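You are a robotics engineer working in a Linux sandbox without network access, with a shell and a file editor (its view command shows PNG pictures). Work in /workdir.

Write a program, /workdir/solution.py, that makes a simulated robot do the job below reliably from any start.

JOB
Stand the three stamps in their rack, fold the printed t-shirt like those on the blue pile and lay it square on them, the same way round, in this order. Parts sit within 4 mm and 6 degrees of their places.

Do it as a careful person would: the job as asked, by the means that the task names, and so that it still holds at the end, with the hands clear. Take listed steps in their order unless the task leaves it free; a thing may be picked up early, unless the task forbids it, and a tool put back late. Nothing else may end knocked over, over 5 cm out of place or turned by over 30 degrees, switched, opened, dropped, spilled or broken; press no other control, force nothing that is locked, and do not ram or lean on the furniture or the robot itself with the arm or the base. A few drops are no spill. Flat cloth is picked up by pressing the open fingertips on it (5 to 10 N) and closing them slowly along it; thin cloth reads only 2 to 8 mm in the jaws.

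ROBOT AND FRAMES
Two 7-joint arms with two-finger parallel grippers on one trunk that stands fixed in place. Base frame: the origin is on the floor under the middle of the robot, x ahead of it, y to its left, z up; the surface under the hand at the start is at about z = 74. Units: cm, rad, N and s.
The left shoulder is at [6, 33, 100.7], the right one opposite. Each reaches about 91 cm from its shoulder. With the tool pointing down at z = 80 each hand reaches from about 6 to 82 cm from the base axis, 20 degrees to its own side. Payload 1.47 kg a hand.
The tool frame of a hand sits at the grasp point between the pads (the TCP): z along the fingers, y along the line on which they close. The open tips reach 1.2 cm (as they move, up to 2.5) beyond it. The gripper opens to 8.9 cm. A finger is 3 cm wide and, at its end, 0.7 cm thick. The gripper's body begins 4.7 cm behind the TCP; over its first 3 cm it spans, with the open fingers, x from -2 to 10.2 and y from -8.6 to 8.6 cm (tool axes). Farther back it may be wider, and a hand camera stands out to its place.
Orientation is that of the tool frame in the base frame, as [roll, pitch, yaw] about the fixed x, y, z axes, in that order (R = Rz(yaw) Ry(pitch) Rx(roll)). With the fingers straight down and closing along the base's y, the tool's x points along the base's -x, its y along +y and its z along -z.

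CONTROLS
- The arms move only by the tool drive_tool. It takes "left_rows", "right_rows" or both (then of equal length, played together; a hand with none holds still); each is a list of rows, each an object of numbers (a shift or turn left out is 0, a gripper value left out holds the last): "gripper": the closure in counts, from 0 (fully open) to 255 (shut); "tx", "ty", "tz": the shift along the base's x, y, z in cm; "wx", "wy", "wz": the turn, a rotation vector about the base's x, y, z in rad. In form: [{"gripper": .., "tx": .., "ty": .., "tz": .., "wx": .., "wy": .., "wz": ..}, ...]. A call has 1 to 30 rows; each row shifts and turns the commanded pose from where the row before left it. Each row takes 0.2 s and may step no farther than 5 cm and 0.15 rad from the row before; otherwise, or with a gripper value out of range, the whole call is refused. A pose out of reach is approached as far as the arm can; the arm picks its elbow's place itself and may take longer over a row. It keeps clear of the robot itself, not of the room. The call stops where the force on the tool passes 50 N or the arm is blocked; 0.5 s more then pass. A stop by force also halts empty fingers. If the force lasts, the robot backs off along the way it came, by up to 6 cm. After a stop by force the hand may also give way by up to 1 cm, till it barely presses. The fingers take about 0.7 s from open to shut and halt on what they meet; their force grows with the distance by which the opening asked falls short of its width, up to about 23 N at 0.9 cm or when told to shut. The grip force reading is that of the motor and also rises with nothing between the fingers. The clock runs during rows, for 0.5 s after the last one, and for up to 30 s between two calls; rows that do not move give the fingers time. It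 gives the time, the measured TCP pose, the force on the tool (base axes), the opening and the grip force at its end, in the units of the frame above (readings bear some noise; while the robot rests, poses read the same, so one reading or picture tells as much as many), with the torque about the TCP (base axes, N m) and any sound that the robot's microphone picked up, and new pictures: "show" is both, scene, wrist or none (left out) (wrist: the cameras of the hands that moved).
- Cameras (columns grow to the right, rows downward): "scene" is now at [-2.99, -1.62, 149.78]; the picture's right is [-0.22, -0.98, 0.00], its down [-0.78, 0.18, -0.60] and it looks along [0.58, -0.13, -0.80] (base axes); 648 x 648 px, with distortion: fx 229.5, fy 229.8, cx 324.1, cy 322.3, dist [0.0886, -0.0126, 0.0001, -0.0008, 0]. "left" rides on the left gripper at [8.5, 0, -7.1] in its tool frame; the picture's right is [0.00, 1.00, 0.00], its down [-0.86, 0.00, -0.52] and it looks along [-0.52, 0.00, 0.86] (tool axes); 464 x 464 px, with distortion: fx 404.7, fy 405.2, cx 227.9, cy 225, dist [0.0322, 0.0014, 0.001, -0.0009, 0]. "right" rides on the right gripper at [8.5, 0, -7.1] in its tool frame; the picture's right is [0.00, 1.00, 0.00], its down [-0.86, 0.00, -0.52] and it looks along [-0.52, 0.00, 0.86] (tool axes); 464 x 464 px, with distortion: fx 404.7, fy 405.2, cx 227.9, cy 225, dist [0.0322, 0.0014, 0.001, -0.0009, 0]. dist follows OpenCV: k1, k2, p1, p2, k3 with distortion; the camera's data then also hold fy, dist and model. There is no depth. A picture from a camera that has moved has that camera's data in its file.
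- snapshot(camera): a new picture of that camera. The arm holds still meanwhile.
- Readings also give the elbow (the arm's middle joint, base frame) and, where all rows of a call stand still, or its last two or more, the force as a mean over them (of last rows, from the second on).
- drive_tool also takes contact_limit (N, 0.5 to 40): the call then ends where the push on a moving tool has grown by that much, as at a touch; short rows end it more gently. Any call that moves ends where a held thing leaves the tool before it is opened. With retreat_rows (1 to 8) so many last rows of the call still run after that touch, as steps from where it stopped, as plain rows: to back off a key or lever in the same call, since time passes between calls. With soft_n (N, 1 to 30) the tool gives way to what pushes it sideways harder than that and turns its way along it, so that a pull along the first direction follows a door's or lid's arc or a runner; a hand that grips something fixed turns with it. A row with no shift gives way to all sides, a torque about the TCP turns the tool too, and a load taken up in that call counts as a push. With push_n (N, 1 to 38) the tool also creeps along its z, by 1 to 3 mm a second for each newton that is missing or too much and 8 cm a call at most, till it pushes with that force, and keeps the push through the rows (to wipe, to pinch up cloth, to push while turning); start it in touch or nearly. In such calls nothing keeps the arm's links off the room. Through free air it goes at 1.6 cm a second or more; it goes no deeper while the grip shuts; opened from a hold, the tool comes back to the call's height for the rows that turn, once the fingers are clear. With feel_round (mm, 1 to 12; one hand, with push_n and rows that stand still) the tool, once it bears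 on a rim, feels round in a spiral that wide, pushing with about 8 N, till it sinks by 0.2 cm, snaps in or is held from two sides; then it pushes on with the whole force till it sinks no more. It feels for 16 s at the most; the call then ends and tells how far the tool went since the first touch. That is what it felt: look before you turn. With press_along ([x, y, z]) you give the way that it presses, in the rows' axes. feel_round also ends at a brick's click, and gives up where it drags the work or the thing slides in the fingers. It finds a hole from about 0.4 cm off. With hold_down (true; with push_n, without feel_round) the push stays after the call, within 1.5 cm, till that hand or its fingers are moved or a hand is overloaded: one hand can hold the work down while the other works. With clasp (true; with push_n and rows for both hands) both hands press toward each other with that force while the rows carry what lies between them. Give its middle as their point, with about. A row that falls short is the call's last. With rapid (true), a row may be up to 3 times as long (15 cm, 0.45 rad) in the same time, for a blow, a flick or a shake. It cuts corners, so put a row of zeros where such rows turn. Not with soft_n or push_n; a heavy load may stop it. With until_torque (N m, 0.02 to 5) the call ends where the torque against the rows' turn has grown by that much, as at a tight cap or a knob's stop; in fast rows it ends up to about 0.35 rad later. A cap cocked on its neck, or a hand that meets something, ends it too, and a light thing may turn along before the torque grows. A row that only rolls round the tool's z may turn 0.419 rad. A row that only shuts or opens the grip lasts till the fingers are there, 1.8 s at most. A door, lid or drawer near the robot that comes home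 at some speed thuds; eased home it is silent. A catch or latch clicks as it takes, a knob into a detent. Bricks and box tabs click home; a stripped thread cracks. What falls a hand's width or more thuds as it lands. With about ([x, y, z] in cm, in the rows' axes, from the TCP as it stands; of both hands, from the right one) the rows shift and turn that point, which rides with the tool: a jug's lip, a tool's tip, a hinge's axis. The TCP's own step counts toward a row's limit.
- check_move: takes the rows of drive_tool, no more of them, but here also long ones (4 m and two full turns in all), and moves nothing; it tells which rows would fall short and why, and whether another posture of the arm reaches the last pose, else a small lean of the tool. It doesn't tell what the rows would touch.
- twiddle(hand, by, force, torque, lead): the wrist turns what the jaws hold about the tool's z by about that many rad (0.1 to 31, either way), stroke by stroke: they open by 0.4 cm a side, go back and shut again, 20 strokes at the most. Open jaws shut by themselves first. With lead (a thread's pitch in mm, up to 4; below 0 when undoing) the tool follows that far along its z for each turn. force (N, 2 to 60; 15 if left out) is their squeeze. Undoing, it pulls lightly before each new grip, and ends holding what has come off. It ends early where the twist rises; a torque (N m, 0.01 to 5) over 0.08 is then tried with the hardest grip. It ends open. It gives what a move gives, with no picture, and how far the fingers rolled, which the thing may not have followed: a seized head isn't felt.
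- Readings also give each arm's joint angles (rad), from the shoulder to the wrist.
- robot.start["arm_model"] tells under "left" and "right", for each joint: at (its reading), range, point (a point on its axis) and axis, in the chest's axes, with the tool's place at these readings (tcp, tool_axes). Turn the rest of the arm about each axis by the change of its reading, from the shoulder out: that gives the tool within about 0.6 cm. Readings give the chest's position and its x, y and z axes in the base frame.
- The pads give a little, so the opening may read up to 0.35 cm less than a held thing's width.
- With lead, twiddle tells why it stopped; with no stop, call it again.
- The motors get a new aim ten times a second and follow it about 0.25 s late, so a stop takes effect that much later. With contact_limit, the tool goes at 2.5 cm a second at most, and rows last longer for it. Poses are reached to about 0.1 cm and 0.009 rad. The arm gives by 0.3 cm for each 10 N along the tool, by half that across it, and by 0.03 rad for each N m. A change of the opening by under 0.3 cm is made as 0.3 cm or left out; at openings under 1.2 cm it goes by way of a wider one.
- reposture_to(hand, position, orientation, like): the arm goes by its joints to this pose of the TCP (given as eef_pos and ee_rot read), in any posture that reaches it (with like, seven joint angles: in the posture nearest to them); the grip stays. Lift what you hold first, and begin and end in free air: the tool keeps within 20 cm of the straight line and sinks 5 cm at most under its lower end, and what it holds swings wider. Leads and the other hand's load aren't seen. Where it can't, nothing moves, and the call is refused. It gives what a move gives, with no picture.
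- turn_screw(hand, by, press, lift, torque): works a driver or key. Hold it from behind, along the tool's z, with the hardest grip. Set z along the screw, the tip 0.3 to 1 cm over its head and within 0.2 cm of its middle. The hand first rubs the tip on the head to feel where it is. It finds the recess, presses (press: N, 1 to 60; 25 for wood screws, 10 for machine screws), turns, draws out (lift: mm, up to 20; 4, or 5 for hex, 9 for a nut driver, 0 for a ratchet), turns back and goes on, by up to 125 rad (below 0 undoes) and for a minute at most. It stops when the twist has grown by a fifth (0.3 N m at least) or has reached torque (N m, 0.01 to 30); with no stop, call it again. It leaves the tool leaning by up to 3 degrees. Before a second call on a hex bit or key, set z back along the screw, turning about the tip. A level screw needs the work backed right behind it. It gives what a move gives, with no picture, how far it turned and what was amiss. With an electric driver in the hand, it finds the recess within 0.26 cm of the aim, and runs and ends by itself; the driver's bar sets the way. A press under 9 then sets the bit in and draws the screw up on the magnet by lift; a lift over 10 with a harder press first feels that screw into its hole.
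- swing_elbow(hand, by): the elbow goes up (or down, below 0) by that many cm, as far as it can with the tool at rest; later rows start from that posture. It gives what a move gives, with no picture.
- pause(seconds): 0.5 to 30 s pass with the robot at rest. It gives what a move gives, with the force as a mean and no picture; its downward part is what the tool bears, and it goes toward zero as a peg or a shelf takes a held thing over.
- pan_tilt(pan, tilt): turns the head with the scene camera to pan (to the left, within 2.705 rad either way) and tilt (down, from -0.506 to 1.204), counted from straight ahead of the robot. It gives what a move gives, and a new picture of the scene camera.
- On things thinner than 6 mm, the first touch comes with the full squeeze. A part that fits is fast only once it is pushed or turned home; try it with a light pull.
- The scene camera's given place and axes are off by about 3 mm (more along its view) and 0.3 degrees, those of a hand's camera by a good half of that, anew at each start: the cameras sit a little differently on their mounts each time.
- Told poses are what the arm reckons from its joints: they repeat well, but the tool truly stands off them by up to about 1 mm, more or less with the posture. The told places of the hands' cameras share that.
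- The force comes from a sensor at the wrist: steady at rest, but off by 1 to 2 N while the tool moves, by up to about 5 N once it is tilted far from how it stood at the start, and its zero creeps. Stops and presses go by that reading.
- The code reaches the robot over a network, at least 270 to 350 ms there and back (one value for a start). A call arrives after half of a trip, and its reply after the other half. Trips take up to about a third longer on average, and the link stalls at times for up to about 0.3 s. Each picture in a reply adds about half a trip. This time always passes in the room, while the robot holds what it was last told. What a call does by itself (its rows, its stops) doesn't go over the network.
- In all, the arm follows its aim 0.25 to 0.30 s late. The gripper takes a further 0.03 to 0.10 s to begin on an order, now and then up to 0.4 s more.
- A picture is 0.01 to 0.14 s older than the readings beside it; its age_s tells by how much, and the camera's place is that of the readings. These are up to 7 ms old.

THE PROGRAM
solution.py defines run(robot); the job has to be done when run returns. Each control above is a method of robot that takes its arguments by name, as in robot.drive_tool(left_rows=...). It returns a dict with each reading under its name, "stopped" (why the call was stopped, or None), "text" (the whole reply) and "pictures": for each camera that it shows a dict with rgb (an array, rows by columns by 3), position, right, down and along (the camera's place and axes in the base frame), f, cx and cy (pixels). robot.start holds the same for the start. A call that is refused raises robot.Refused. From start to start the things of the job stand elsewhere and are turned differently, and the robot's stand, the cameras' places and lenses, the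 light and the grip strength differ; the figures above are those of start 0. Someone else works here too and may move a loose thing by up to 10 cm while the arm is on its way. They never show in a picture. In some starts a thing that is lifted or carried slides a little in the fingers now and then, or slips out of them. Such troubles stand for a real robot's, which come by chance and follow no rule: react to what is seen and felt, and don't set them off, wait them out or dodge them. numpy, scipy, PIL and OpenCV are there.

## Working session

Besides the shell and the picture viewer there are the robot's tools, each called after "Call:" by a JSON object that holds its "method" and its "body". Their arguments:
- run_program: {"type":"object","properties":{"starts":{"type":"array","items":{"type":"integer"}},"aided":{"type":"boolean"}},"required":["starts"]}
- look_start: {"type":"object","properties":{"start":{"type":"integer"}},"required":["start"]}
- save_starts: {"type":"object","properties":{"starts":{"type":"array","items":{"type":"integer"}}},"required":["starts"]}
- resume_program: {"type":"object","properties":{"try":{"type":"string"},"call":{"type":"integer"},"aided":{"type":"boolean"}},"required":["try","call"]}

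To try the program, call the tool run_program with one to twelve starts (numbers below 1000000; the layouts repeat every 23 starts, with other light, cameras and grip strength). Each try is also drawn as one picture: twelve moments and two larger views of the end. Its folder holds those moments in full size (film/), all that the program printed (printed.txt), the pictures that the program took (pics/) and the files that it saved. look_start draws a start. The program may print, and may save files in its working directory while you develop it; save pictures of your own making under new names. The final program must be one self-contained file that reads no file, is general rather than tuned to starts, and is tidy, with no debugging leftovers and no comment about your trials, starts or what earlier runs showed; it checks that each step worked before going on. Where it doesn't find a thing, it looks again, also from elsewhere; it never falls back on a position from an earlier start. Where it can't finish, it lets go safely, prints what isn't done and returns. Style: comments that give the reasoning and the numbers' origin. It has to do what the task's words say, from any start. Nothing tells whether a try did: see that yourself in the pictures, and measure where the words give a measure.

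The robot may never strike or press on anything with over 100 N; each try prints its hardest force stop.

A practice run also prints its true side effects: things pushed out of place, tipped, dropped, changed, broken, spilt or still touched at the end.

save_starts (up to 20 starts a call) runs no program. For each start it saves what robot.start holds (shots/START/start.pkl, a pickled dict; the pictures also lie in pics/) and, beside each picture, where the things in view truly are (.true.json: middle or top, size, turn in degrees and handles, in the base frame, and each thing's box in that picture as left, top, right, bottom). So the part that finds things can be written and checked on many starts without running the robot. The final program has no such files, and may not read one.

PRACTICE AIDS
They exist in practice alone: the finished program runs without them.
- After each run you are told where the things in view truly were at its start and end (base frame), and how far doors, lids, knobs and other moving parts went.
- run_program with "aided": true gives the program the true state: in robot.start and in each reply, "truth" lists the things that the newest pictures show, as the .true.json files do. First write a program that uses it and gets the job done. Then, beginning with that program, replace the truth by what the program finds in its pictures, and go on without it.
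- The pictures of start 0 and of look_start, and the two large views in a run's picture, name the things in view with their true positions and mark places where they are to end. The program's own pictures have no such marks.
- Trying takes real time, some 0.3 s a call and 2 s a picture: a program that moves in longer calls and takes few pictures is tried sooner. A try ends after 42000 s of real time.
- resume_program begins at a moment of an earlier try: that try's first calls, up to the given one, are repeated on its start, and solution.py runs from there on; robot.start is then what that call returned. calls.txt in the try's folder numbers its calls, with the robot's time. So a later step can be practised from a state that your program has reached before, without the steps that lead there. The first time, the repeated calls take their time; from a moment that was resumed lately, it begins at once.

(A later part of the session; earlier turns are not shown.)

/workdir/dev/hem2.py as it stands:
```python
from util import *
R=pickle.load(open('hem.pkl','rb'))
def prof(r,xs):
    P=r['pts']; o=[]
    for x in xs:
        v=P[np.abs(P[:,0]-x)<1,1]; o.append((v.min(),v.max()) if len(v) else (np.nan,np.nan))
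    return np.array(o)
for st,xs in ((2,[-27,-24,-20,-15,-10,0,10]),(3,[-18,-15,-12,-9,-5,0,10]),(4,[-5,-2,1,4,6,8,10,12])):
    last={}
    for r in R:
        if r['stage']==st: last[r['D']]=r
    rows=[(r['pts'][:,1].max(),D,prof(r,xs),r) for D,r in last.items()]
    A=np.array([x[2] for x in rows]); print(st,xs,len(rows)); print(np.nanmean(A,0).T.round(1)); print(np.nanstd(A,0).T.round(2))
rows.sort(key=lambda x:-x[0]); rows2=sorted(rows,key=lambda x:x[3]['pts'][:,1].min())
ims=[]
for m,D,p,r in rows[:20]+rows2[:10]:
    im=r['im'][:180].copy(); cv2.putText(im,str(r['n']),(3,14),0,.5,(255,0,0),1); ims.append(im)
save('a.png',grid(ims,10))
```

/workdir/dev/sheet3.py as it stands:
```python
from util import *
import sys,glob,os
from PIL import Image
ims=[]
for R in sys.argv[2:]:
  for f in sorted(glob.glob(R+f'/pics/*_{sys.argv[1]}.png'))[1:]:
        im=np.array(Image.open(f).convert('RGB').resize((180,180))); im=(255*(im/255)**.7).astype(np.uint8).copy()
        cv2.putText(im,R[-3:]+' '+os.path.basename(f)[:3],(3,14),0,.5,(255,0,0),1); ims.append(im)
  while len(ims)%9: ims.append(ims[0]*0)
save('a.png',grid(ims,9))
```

```bash
cd /workdir/dev; cp solution_v078.py cur.py; python hemstat.py 078; python hem2.py; cp a.png b.png; python rid.py 078; for d in ../runs/078_*; do echo -n "${d: -3}:$(ls $d/pics/*_left.png | wc -l) "; done
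```

```text
2 [-27, -24, -20, -15, -10, 0, 10] 12
[[-8.1 -8.1 -8.7 -8.7 -8.7 -8.6 -8.8]
 [ 8.6  8.5  8.6  8.6  8.6  8.6  8.8]]
[[0.92 0.86 0.32 0.28 0.25 0.34 0.35]
 [0.49 0.46 0.39 0.4  0.41 0.32 0.27]]
3 [-18, -15, -12, -9, -5, 0, 10] 12
[[-9.  -9.  -8.8 -8.7 -8.7 -8.7 -8.7]
 [ 8.9  9.1  9.1  8.9  8.9  8.7  9. ]]
[[0.45 0.32 0.33 0.28 0.31 0.36 0.38]
 [0.48 0.39 0.39 0.37 0.35 0.3  0.28]]
4 [-5, -2, 1, 4, 6, 8, 10, 12] 12
[[-9.  -8.9 -8.9 -9.  -9.1 -9.1 -9.  -8.8]
 [ 9.1  9.   9.1  9.2  9.4  9.4  9.3  9.1]]
[[0.33 0.41 0.38 0.38 0.35 0.37 0.38 0.44]
 [0.3  0.42 0.39 0.37 0.32 0.3  0.33 0.43]]
194  | w12.0 ahead 0.6 0.6 print [-1.2 -0. ] back -0.6  | w12.5 ahead 0.6 0.6 print [-1.2 -0.2] back -0.7
195  | w11.0 ahead -0.5 -0.5 print [0.3 0.5] back 0.6  | w12.2 ahead -0.5 -0.5 print [0.4 0.3] back 0.6
196  | w10.7 ahead -0.8 -0.8 print [0.2 0.1] back 0.8  | w12.2 ahead -0.9 -0.9 print [ 0.1 -0.4] back 0.8
197  | w11.9 ahead 0.5 0.6 print [-1.   0.8] back -0.2  | w12.5 ahead 0.5 0.5 print [-0.9  0.5] back -0.3
198  | w11.3 ahead -0.6 -0.6 print [-0.  -0.4] back 0.6  | w12.2 ahead -0.7 -0.7 print [-0.1 -0.8] back 0.4
199  | w12.2 ahead 0.8 0.8 print [-1.2 -0.4] back -0.3  | w12.5 ahead 0.7 0.7 print [-1.2 -0.4] back -0.3
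200  | w11.5 ahead 0.8 1.0 print [-0.9  0.5] back -0.2  | w12.5 ahead 0.9 1.0 print [-1.   0.1] back -0.2
201  | w11.9 ahead 0.2 0.2 print [-0.8  0. ] back 0.2  | w12.6 ahead 0.1 0.1 print [-0.7 -0.3] back 0.2
202  | w11.8 ahead 0.4 0.4 print [-0.6  0. ] back -0.0  | w12.4 ahead 0.5 0.5 print [-0.6 -0.3] back -0.3
203  | w10.9 ahead -0.5 -0.5 print [-0.3 -0.1] back 0.4  | w12.1 ahead -0.8 -0.8 print [ 0.1 -0.7] back 0.4
204  | w11.8 ahead -0.2 -0.2 print [-0.3 -0.2] back 0.4  | w12.7 ahead -0.0 0.0 print [-0.4 -0.5] back 0.3
206  | w11.5 ahead -0.6 -0.5 print [-0.6  0.1] back 0.4  | w12.2 ahead -0.6 -0.5 print [-0.4 -0.2] back 0.5
194:38 195:23 196:23 197:25 198:29 199:23 200:23 201:23 202:23 203:23 204:23 206:35 
```

View /workdir/dev/a.png

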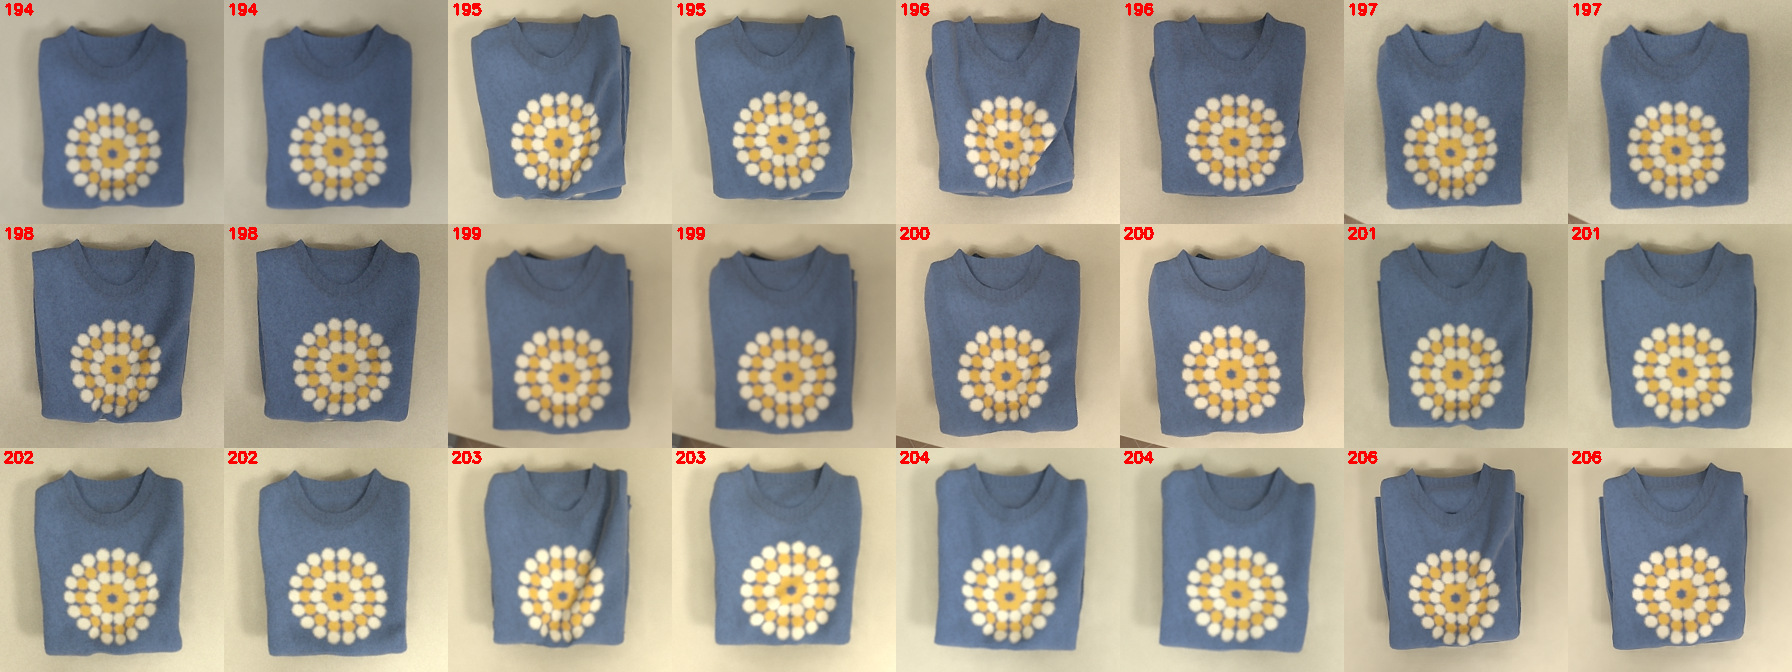

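Call:
{"method": "run_program", "body": {"starts": [205,207,208,209,210,211,212,213,214,215,216,218]}}

```text
start 205: the program ran to its end; ended at 439 s after 164 calls; force stops 0; side effects: none; picture: runs/079_start205/film.png
truly, at the start (base frame, cm): stamp rack middle [59.5, 24.6, 75.0], turned -109.0 degrees; carved stamp middle [37.7, 18.2, 76.3], turned 138.0 degrees; carved stamp middle [66.5, 11.3, 76.3], turned -49.0 degrees; carved stamp middle [39.8, 5.5, 76.3], turned 179.0 degrees; printed t-shirt middle [60.1, -20.0, 74.2], its own corners (two of the hem, then the upper outer ends) [[37.0, -3.3, 74.2], [37.0, -36.6, 74.2], [71.6, -45.2, 74.3], [71.6, 5.2, 74.3]], the middle of its top edge [80.4, -20.0, 74.2], 100% lying open
truly, at the end (base frame, cm): stamp rack middle [59.2, 24.6, 75.0], turned -109.0 degrees; carved stamp middle [59.3, 24.6, 77.3], turned 71.0 degrees; carved stamp middle [65.2, 22.6, 77.3], turned -109.0 degrees; carved stamp middle [53.4, 26.5, 77.3], turned -109.0 degrees; printed t-shirt middle [49.6, -56.8, 79.3], its own corners (two of the hem, then the upper outer ends) [[57.2, -52.7, 79.0], [58.0, -59.6, 79.0], [54.9, -53.5, 78.6], [54.4, -60.7, 79.5]], the middle of its top edge [61.4, -56.0, 78.3], 28% lying open; folded blue t-shirt middle [51.4, -56.4, 77.1], turned -84.0 degrees; folded blue t-shirt middle [52.8, -56.7, 75.0], turned -87.0 degrees
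The three stamps stand in their rack.
The t-shirt lies on the pile, with its edges up to 1.0 cm and its size 0.8 cm beyond the pile's, and its print 1.5 cm off theirs.

start 207: the program ran to its end; ended at 464 s after 164 calls; force stops 0; side effects: none; picture: runs/079_start207/film.png
truly, at the start (base frame, cm): stamp rack middle [57.5, 13.5, 75.0], turned 180.0 degrees; carved stamp middle [41.9, 6.9, 76.3], turned 143.0 degrees; carved stamp middle [48.8, 26.9, 76.3], turned -168.0 degrees; carved stamp middle [47.8, 16.4, 76.3], turned 112.0 degrees; printed t-shirt middle [60.1, -20.0, 74.2], its own corners (two of the hem, then the upper outer ends) [[37.0, -3.3, 74.2], [37.0, -36.6, 74.2], [71.6, -45.2, 74.3], [71.6, 5.2, 74.3]], the middle of its top edge [80.4, -20.0, 74.2], 100% lying open
truly, at the end (base frame, cm): stamp rack middle [57.1, 13.8, 75.0], turned 180.0 degrees; carved stamp middle [57.2, 7.6, 77.3], turned -179.0 degrees; carved stamp middle [57.1, 20.0, 77.3], turned 180.0 degrees; carved stamp middle [57.1, 13.7, 77.3], turned 179.0 degrees; printed t-shirt middle [52.6, -58.8, 79.2], its own corners (two of the hem, then the upper outer ends) [[60.3, -54.8, 79.1], [59.3, -61.2, 79.1], [59.1, -56.8, 78.7], [54.4, -62.2, 80.0]], the middle of its top edge [64.6, -58.6, 78.3], 30% lying open; folded blue t-shirt middle [54.7, -59.0, 77.1], turned -92.0 degrees
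The three stamps stand in their rack.
The t-shirt lies on the pile, with its edges up to 0.9 cm and its size 0.7 cm beyond the pile's, and its print 0.8 cm off theirs.

start 208: the program ran to its end; ended at 451 s after 164 calls; force stops 0; side effects: none; picture: runs/079_start208/film.png
truly, at the start (base frame, cm): stamp rack middle [43.0, 39.3, 75.0], turned 146.0 degrees; carved stamp middle [45.3, 7.9, 76.3], turned -146.0 degrees; carved stamp middle [48.5, 17.3, 76.3], turned -104.0 degrees; carved stamp middle [62.3, 16.2, 76.3], turned -65.0 degrees; printed t-shirt middle [55.1, -15.0, 74.2], its own corners (two of the hem, then the upper outer ends) [[32.0, 1.7, 74.2], [32.0, -31.6, 74.2], [66.6, -40.2, 74.3], [66.6, 10.2, 74.3]], the middle of its top edge [75.4, -15.0, 74.2], 100% lying open
truly, at the end (base frame, cm): stamp rack middle [42.6, 39.1, 75.0], turned 146.0 degrees; carved stamp middle [39.2, 34.0, 77.3], turned -34.0 degrees; carved stamp middle [42.6, 39.2, 77.3], turned -34.0 degrees; carved stamp middle [46.2, 44.3, 77.3], turned -34.0 degrees; printed t-shirt middle [50.5, -53.0, 79.4], its own corners (two of the hem, then the upper outer ends) [[57.1, -50.7, 79.1], [58.1, -57.5, 78.8], [56.4, -50.8, 79.5], [55.8, -58.2, 79.9]], the middle of its top edge [62.0, -53.6, 78.3], 28% lying open; folded blue t-shirt middle [52.0, -52.9, 77.1], turned -94.0 degrees; folded blue t-shirt middle [53.0, -54.1, 75.0], turned -96.0 degrees
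The three stamps stand in their rack.
The t-shirt lies on the pile, with its edges up to 0.4 cm and its size 0.4 cm beyond the pile's, and its print 0.8 cm off theirs.

start 209: the program ran to its end; ended at 512 s after 182 calls; force stops 0; side effects: none; picture: runs/079_start209/film.png
truly, at the start (base frame, cm): stamp rack middle [73.5, 23.8, 75.0], turned -161.0 degrees; carved stamp middle [58.0, 36.3, 76.3], turned -142.0 degrees; carved stamp middle [43.6, 17.3, 76.3], turned -40.0 degrees; carved stamp middle [63.2, 20.9, 76.3], turned 4.0 degrees; printed t-shirt middle [65.1, -15.0, 74.2], its own corners (two of the hem, then the upper outer ends) [[42.0, 1.7, 74.2], [42.0, -31.6, 74.2], [76.6, -40.2, 74.3], [76.6, 10.2, 74.3]], the middle of its top edge [85.4, -15.0, 74.2], 100% lying open
truly, at the end (base frame, cm): stamp rack middle [72.8, 24.3, 75.0], turned -162.0 degrees; carved stamp middle [72.9, 24.3, 77.3], turned -162.0 degrees; carved stamp middle [74.8, 18.5, 77.3], turned 19.0 degrees; carved stamp middle [71.0, 30.2, 77.3], turned 18.0 degrees; printed t-shirt middle [54.8, -49.0, 79.4], its own corners (two of the hem, then the upper outer ends) [[61.9, -47.1, 79.6], [63.2, -54.0, 79.1], [61.0, -46.3, 79.1], [58.1, -55.1, 79.7]], the middle of its top edge [66.1, -50.1, 78.3], 28% lying open; folded blue t-shirt middle [56.2, -48.6, 77.1], turned -95.0 degrees
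The three stamps stand in their rack.
The t-shirt lies on the pile, with its edges up to 0.6 cm and its size 0.1 cm beyond the pile's, and its print 1.4 cm off theirs.

start 210: the program ran to its end; ended at 223 s after 96 calls; force stops 0; side effects: ts stamp on the floor; picture: runs/079_start210/film.png
truly, at the start (base frame, cm): stamp rack middle [66.5, 21.9, 75.0], turned -172.0 degrees; carved stamp middle [53.7, 10.3, 76.3], turned 59.0 degrees; carved stamp middle [51.5, 27.2, 76.3], turned 165.0 degrees; carved stamp middle [43.0, 14.1, 76.3], turned -87.0 degrees; printed t-shirt middle [65.1, -15.0, 74.2], its own corners (two of the hem, then the upper outer ends) [[42.0, 1.7, 74.2], [42.0, -31.6, 74.2], [76.6, -40.2, 74.3], [76.6, 10.2, 74.3]], the middle of its top edge [85.4, -15.0, 74.2], 100% lying open
truly, at the end (base frame, cm): stamp rack middle [66.1, 22.3, 75.0], turned -173.0 degrees; carved stamp middle [66.1, 22.2, 77.3], turned 7.0 degrees; carved stamp middle [66.9, 16.1, 77.3], turned -172.0 degrees; printed t-shirt middle [65.1, -15.0, 74.2], its own corners (two of the hem, then the upper outer ends) [[42.0, 1.7, 74.2], [42.0, -31.6, 74.2], [76.6, -40.2, 74.3], [76.6, 10.2, 74.3]], the middle of its top edge [85.4, -15.0, 74.2], 100% lying open
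Not done: standing the stamps in their rack and laying the folded t-shirt neatly on the pile, because only 2 of the stamps are in the rack.

start 211: the program ran to its end; ended at 525 s after 187 calls; force stops 0; side effects: none; picture: runs/079_start211/film.png
truly, at the start (base frame, cm): stamp rack middle [65.5, 29.1, 75.0], turned -174.0 degrees; carved stamp middle [44.8, 11.5, 76.3], turned 112.0 degrees; carved stamp middle [55.7, -0.6, 76.3], turned -89.0 degrees; carved stamp middle [48.2, 4.2, 76.3], turned -172.0 degrees; printed t-shirt middle [65.1, -25.0, 74.2], its own corners (two of the hem, then the upper outer ends) [[42.0, -8.3, 74.2], [42.0, -41.6, 74.2], [76.6, -50.2, 74.3], [76.6, 0.2, 74.3]], the middle of its top edge [85.4, -25.0, 74.2], 100% lying open
truly, at the end (base frame, cm): stamp rack middle [65.0, 29.7, 75.0], turned -174.0 degrees; carved stamp middle [65.0, 29.6, 77.3], turned -174.0 degrees; carved stamp middle [65.7, 23.5, 77.3], turned 7.0 degrees; carved stamp middle [64.3, 35.8, 77.3], turned -174.0 degrees; printed t-shirt middle [57.4, -65.8, 79.5], its own corners (two of the hem, then the upper outer ends) [[63.7, -63.1, 79.0], [66.9, -69.0, 79.0], [61.9, -61.0, 79.6], [62.3, -69.3, 79.8]], the middle of its top edge [68.4, -62.2, 78.3], 28% lying open
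The three stamps stand in their rack.
The t-shirt lies on the pile, with its edges up to 0.6 cm and its size 0.2 cm beyond the pile's, and its print 0.9 cm off theirs.

start 212: the program ran to its end; ended at 518 s after 179 calls; force stops 0; side effects: none; picture: runs/079_start212/film.png
truly, at the start (base frame, cm): stamp rack middle [73.0, 28.8, 75.0], turned 97.0 degrees; carved stamp middle [49.8, 31.0, 76.3], turned -42.0 degrees; carved stamp middle [47.8, 14.5, 76.3], turned -64.0 degrees; carved stamp middle [58.1, 35.7, 76.3], turned -4.0 degrees; printed t-shirt middle [65.1, -10.0, 74.2], its own corners (two of the hem, then the upper outer ends) [[42.0, 6.7, 74.2], [42.0, -26.6, 74.2], [76.6, -35.2, 74.3], [76.6, 15.2, 74.3]], the middle of its top edge [85.4, -10.0, 74.2], 100% lying open
truly, at the end (base frame, cm): stamp rack middle [72.4, 29.0, 75.0], turned 97.0 degrees; carved stamp middle [72.5, 29.0, 77.3], turned -83.0 degrees; carved stamp middle [66.3, 28.3, 77.3], turned -83.0 degrees; carved stamp middle [78.6, 29.7, 77.3], turned -84.0 degrees; printed t-shirt middle [54.1, -43.8, 79.3], its own corners (two of the hem, then the upper outer ends) [[61.9, -42.2, 79.0], [61.0, -48.7, 79.1], [59.1, -43.3, 79.0], [58.2, -49.4, 79.5]], the middle of its top edge [65.9, -45.3, 78.3], 29% lying open; folded blue t-shirt middle [56.0, -43.9, 77.1], turned -99.0 degrees
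The three stamps stand in their rack.
The t-shirt lies on the pile, with its edges up to 0.9 cm and its size 0.6 cm beyond the pile's, and its print 1.0 cm off theirs.

start 213: the program ran to its end; ended at 502 s after 174 calls; force stops 0; side effects: none; picture: runs/079_start213/film.png
truly, at the start (base frame, cm): stamp rack middle [71.0, 27.4, 75.0], turned -111.0 degrees; carved stamp middle [70.2, 15.3, 76.3], turned 98.0 degrees; carved stamp middle [57.0, 2.0, 76.3], turned -91.0 degrees; carved stamp middle [51.9, 19.0, 76.3], turned -20.0 degrees; printed t-shirt middle [65.1, -20.0, 74.2], its own corners (two of the hem, then the upper outer ends) [[42.0, -3.3, 74.2], [42.0, -36.6, 74.2], [76.6, -45.2, 74.3], [76.6, 5.2, 74.3]], the middle of its top edge [85.4, -20.0, 74.2], 100% lying open
truly, at the end (base frame, cm): stamp rack middle [70.4, 27.1, 75.0], turned -110.0 degrees; carved stamp middle [76.3, 25.0, 77.3], turned 70.0 degrees; carved stamp middle [70.5, 27.1, 77.3], turned -111.0 degrees; carved stamp middle [64.6, 29.3, 77.3], turned 69.0 degrees; printed t-shirt middle [58.6, -58.1, 79.4], its own corners (two of the hem, then the upper outer ends) [[64.3, -56.3, 79.9], [67.0, -60.6, 79.0], [63.1, -54.9, 79.4], [62.2, -63.3, 79.5]], the middle of its top edge [69.7, -58.1, 78.3], 26% lying open
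The three stamps stand in their rack.
The t-shirt lies on the pile, with its edges up to 0.1 cm and its size -0.1 cm beyond the pile's, and its print 1.2 cm off theirs.

start 214: the program ran to its end; ended at 443 s after 159 calls; force stops 0; side effects: none; picture: runs/079_start214/film.png
truly, at the start (base frame, cm): stamp rack middle [54.9, 11.7, 75.0], turned -85.0 degrees; carved stamp middle [38.0, 11.6, 76.3], turned -103.0 degrees; carved stamp middle [40.2, -4.3, 76.3], turned 2.0 degrees; carved stamp middle [51.1, -10.3, 76.3], turned -4.0 degrees; printed t-shirt middle [60.1, -30.0, 74.2], its own corners (two of the hem, then the upper outer ends) [[37.0, -13.3, 74.2], [37.0, -46.6, 74.2], [71.6, -55.2, 74.3], [71.6, -4.8, 74.3]], the middle of its top edge [80.4, -30.0, 74.2], 100% lying open
truly, at the end (base frame, cm): stamp rack middle [54.1, 12.0, 75.0], turned -85.0 degrees; carved stamp middle [60.3, 12.5, 77.3], turned -86.0 degrees; carved stamp middle [54.2, 12.0, 77.3], turned 94.0 degrees; carved stamp middle [48.0, 11.5, 77.3], turned 96.0 degrees; printed t-shirt middle [52.0, -65.5, 79.4], its own corners (two of the hem, then the upper outer ends) [[59.6, -64.9, 78.9], [59.9, -68.3, 79.0], [57.7, -62.9, 79.2], [55.2, -71.1, 79.4]], the middle of its top edge [63.8, -66.7, 78.3], 27% lying open
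The three stamps stand in their rack.
The t-shirt lies on the pile, with its edges up to 1.5 cm and its size 1.2 cm beyond the pile's, and its print 1.2 cm off theirs.

start 215: the program ran to its end; ended at 452 s after 164 calls; force stops 0; side effects: none; picture: runs/079_start215/film.png
truly, at the start (base frame, cm): stamp rack middle [45.6, 27.4, 75.0], turned -86.0 degrees; carved stamp middle [43.1, 6.3, 76.3], turned 58.0 degrees; carved stamp middle [40.4, 15.7, 76.3], turned -69.0 degrees; carved stamp middle [60.0, 15.8, 76.3], turned 151.0 degrees; printed t-shirt middle [55.1, -20.0, 74.2], its own corners (two of the hem, then the upper outer ends) [[32.0, -3.3, 74.2], [32.0, -36.6, 74.2], [66.6, -45.2, 74.3], [66.6, 5.2, 74.3]], the middle of its top edge [75.4, -20.0, 74.2], 100% lying open
truly, at the end (base frame, cm): stamp rack middle [45.3, 27.7, 75.0], turned -86.0 degrees; carved stamp middle [39.2, 27.3, 77.3], turned 94.0 degrees; carved stamp middle [45.4, 27.7, 77.3], turned -86.0 degrees; carved stamp middle [51.5, 28.0, 77.3], turned 93.0 degrees; printed t-shirt middle [45.2, -54.7, 79.4], its own corners (two of the hem, then the upper outer ends) [[51.2, -53.1, 79.5], [53.5, -58.0, 79.0], [51.9, -51.8, 79.4], [49.5, -58.2, 79.5]], the middle of its top edge [56.3, -53.8, 78.3], 26% lying open; folded blue t-shirt middle [46.9, -54.8, 77.1], turned -91.0 degrees; folded blue t-shirt middle [47.9, -55.7, 75.0], turned -93.0 degrees
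The three stamps stand in their rack.
The t-shirt lies on the pile, with its edges up to 1.0 cm and its size 0.3 cm beyond the pile's, and its print 1.4 cm off theirs.

start 216: the program ran to its end; ended at 469 s after 169 calls; force stops 0; side effects: none; picture: runs/079_start216/film.png
truly, at the start (base frame, cm): stamp rack middle [62.5, 24.0, 75.0], turned 95.0 degrees; carved stamp middle [47.7, 0.7, 76.3], turned -170.0 degrees; carved stamp middle [70.3, 9.9, 76.3], turned -106.0 degrees; carved stamp middle [46.3, 25.6, 76.3], turned -16.0 degrees; printed t-shirt middle [65.1, -20.0, 74.2], its own corners (two of the hem, then the upper outer ends) [[42.0, -3.3, 74.2], [42.0, -36.6, 74.2], [76.6, -45.2, 74.3], [76.6, 5.2, 74.3]], the middle of its top edge [85.4, -20.0, 74.2], 100% lying open
truly, at the end (base frame, cm): stamp rack middle [62.2, 24.2, 75.0], turned 95.0 degrees; carved stamp middle [56.0, 23.7, 77.3], turned -85.0 degrees; carved stamp middle [68.4, 24.7, 77.3], turned -86.0 degrees; carved stamp middle [62.3, 24.2, 77.3], turned -85.0 degrees; printed t-shirt middle [52.5, -56.4, 79.3], its own corners (two of the hem, then the upper outer ends) [[58.7, -51.7, 79.0], [61.4, -58.2, 79.0], [56.9, -52.9, 78.9], [58.0, -60.4, 79.5]], the middle of its top edge [63.9, -53.7, 78.3], 28% lying open; folded blue t-shirt middle [54.4, -56.4, 77.1], turned -77.0 degrees
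The three stamps stand in their rack.
The t-shirt lies on the pile, with its edges up to 0.3 cm and its size 0.1 cm beyond the pile's, and its print 1.0 cm off theirs.

start 218: the program ran to its end; ended at 700 s after 256 calls; force stops 0; side effects: none; picture: runs/079_start218/film.png
truly, at the start (base frame, cm): stamp rack middle [74.0, 19.0, 75.0], turned 53.0 degrees; carved stamp middle [49.0, -3.5, 76.3], turned -133.0 degrees; carved stamp middle [57.9, 0.8, 76.3], turned 102.0 degrees; carved stamp middle [68.4, -9.0, 76.3], turned 162.0 degrees; printed t-shirt middle [70.1, -30.0, 74.2], its own corners (two of the hem, then the upper outer ends) [[47.0, -13.3, 74.2], [47.0, -46.6, 74.2], [81.6, -55.2, 74.3], [81.6, -4.8, 74.3]], the middle of its top edge [90.4, -30.0, 74.2], 100% lying open
truly, at the end (base frame, cm): stamp rack middle [73.5, 19.0, 75.0], turned 51.0 degrees; carved stamp middle [73.6, 19.0, 77.3], turned -129.0 degrees; carved stamp middle [78.4, 15.1, 77.3], turned 52.0 degrees; carved stamp middle [68.8, 22.8, 77.3], turned -129.0 degrees; printed t-shirt middle [70.5, -68.6, 79.3], its own corners (two of the hem, then the upper outer ends) [[78.9, -65.7, 79.1], [78.9, -72.0, 78.9], [77.1, -67.7, 78.8], [75.0, -72.7, 79.5]], the middle of its top edge [81.8, -69.5, 77.7], 28% lying open
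The three stamps stand in their rack.
The t-shirt lies on the pile, with its edges up to 1.0 cm and its size 0.3 cm beyond the pile's, and its print 0.5 cm off theirs.
```

```bash
cd /workdir/dev; python rid.py 079 | cut -d'|' -f1,3; for d in ../runs/079_*; do echo -n "${d: -3}:$(ls $d/pics/*_left.png | wc -l) "; done
```

```text
205  | w12.6 ahead 0.7 0.8 print [-1.5 -0.3] back -0.4
207  | w12.4 ahead 0.9 0.9 print [-0.8 -0.2] back -0.2
208  | w12.6 ahead 0.3 0.3 print [-0.7 -0.3] back -0.2
209  | w12.3 ahead 0.3 0.3 print [-1. -1.] back -0.2
205:23 207:23 208:23 209:29 210:40 211:29 212:23 213:23 214:23 215:23 216:23 218:48 Traceback (most recent call last):
  File "/workdir/dev/rid.py", line 11, in <module>
    tc=S.Picture(loadpic(sorted(glob.glob(D+'/pics/*_right.png'))[1])).table_colour()
                         ~~~~~~~~~~~~~~~~~~~~~~~~~~~~~~~~~~~~~~~~^^^
IndexError: list index out of range
```

View /workdir/dev/a.png

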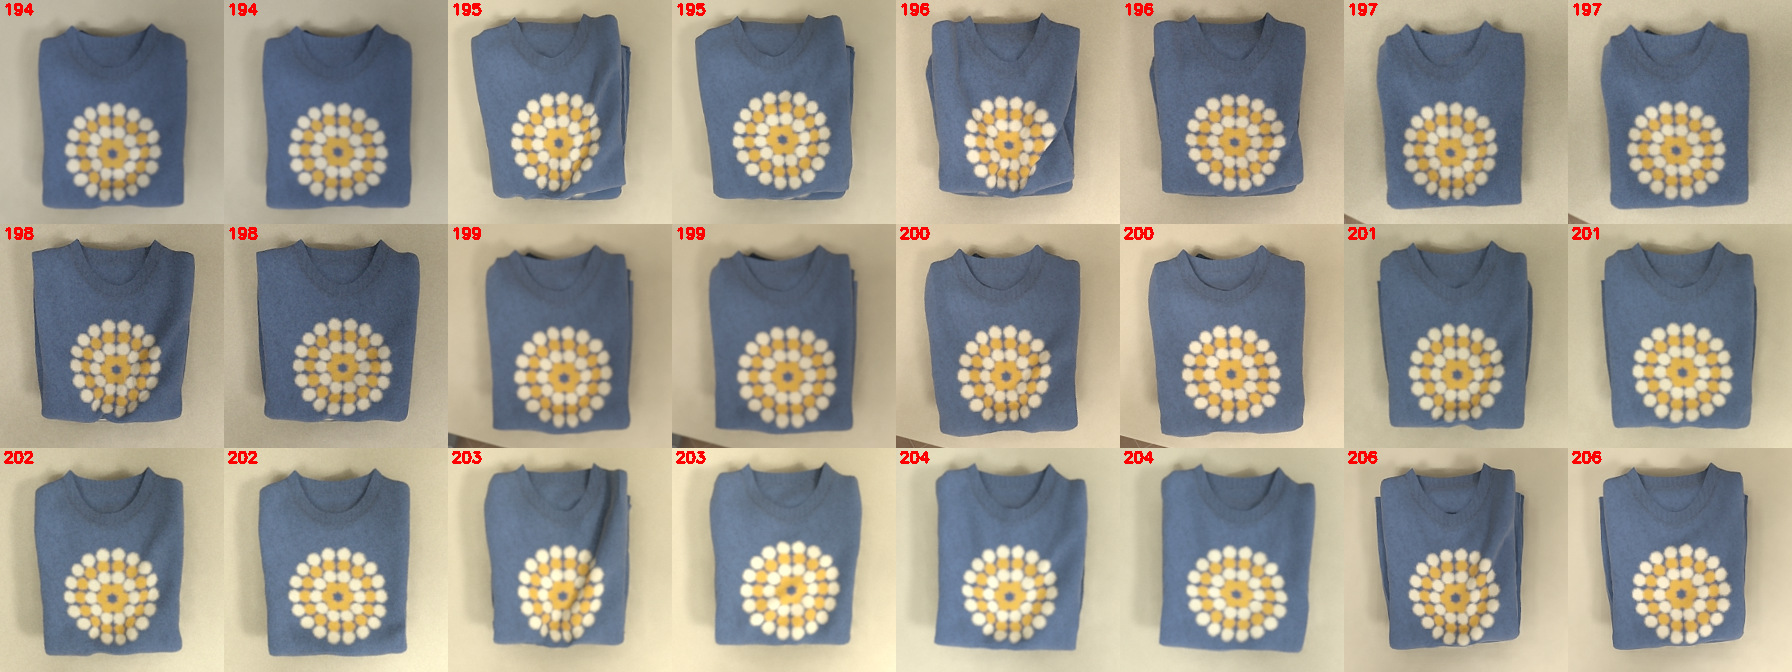

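```bash
cd /workdir/dev; sed -i "s/    if D\[-3:\] in('126'.*/    if 'lies on' not in open(D+'\/printed.txt').read(): continue/" rid.py; python rid.py 079 | cut -d'|' -f1,3 | tail -7; cp a.png b.png; python sheet3.py left ../runs/079_start210 ../runs/079_start218; sed -n 1,96p ../runs/079_start210/calls.txt | awk '{printf "%s:%s:%s ", $1,$2,substr($4,1,3)}'; ls ../runs/079_start210/pics | tr '\n' ' ' | sed 's/[0-9]*_[a-z]*.json//g; s/.png//g; s/_left/l/g; s/_scene/s/g'
```

```text
211  | w12.5 ahead 0.4 0.4 print [-0.7  0.6] back -0.1
212  | w12.3 ahead 0.8 0.9 print [-0.8  0.7] back -0.2
213  | w12.5 ahead 0.1 0.2 print [-1.2  0.2] back -0.2
214  | w12.3 ahead 1.1 1.5 print [-1.2  0.4] back -0.4
215  | w12.6 ahead 0.9 1.1 print [-1.4 -0. ] back -0.6
216  | w12.4 ahead 0.4 0.4 print [-1.   0.2] back -0.2
218  | w12.0 ahead -0.8 -0.8 print [ 0.4 -0.1] back 0.9
1:2.5:rep 2:4.7:rep 3:6.1:pan 4:6.6:sna 5:11.1:rep 6:11.4:sna 7:16.1:rep 8:16.4:sna 9:18.7:rep 10:19.0:sna 11:22.2:rep 12:23.9:dri 13:28.0:dri 14:30.5:dri 15:34.9:dri 16:37.5:dri 17:39.3:dri 18:42.6:rep 19:42.9:sna 20:46.1:rep 21:47.6:dri 22:53.3:dri 23:57.3:dri 24:57.6:sna 25:61.2:dri 26:67.5:dri 27:70.1:dri 28:72.0:dri 29:74.1:rep 30:74.5:sna 31:79.3:rep 32:79.6:sna 33:81.9:rep 34:82.2:sna 35:85.4:rep 36:87.1:dri 37:91.2:dri 38:93.6:dri 39:98.0:dri 40:105.2:dri 41:107.9:dri 42:109.5:dri 43:111.5:rep 44:111.8:sna 45:116.6:rep 46:116.9:sna 47:119.1:rep 48:119.4:sna 49:121.8:rep 50:123.4:dri 51:127.5:dri 52:129.8:dri 53:132.6:dri 54:135.2:dri 55:137.1:dri 56:140.0:rep 57:140.3:sna 58:145.0:rep 59:145.3:sna 60:147.8:rep 61:148.2:sna 62:151.8:rep 63:153.4:dri 64:157.6:dri 65:160.1:dri 66:163.9:dri 67:171.2:dri 68:174.1:dri 69:175.7:dri 70:178.0:rep 71:178.3:sna 72:182.8:rep 73:183.2:sna 74:185.2:rep 75:185.5:sna 76:187.2:rep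 77:187.5:sna 78:190.5:rep 79:190.8:sna 80:193.8:rep 81:194.1:sna 82:197.9:rep 83:198.3:sna 84:202.8:rep 85:203.1:sna 86:205.0:rep 87:205.3:sna 88:207.1:rep 89:207.4:sna 90:210.5:rep 91:210.8:sna 92:213.1:rep 93:213.4:sna 94:217.9:rep 95:218.2:sna 96:222.7:rep  000l  000_right  000s  003s  004s  006l  009s  011l  014l  015l  017l  018l  024l  030s  031l  038l  041s  043l  046l  047l  049l  050l  052l  058l  060s  062l  064l  066l  067l  068l  074l  076s  078l  080l  082l  083l  084l  086l  091l  093s  095l  097l  099l  102l  104l  106s  108l  110l  112l  114l  117l 
```

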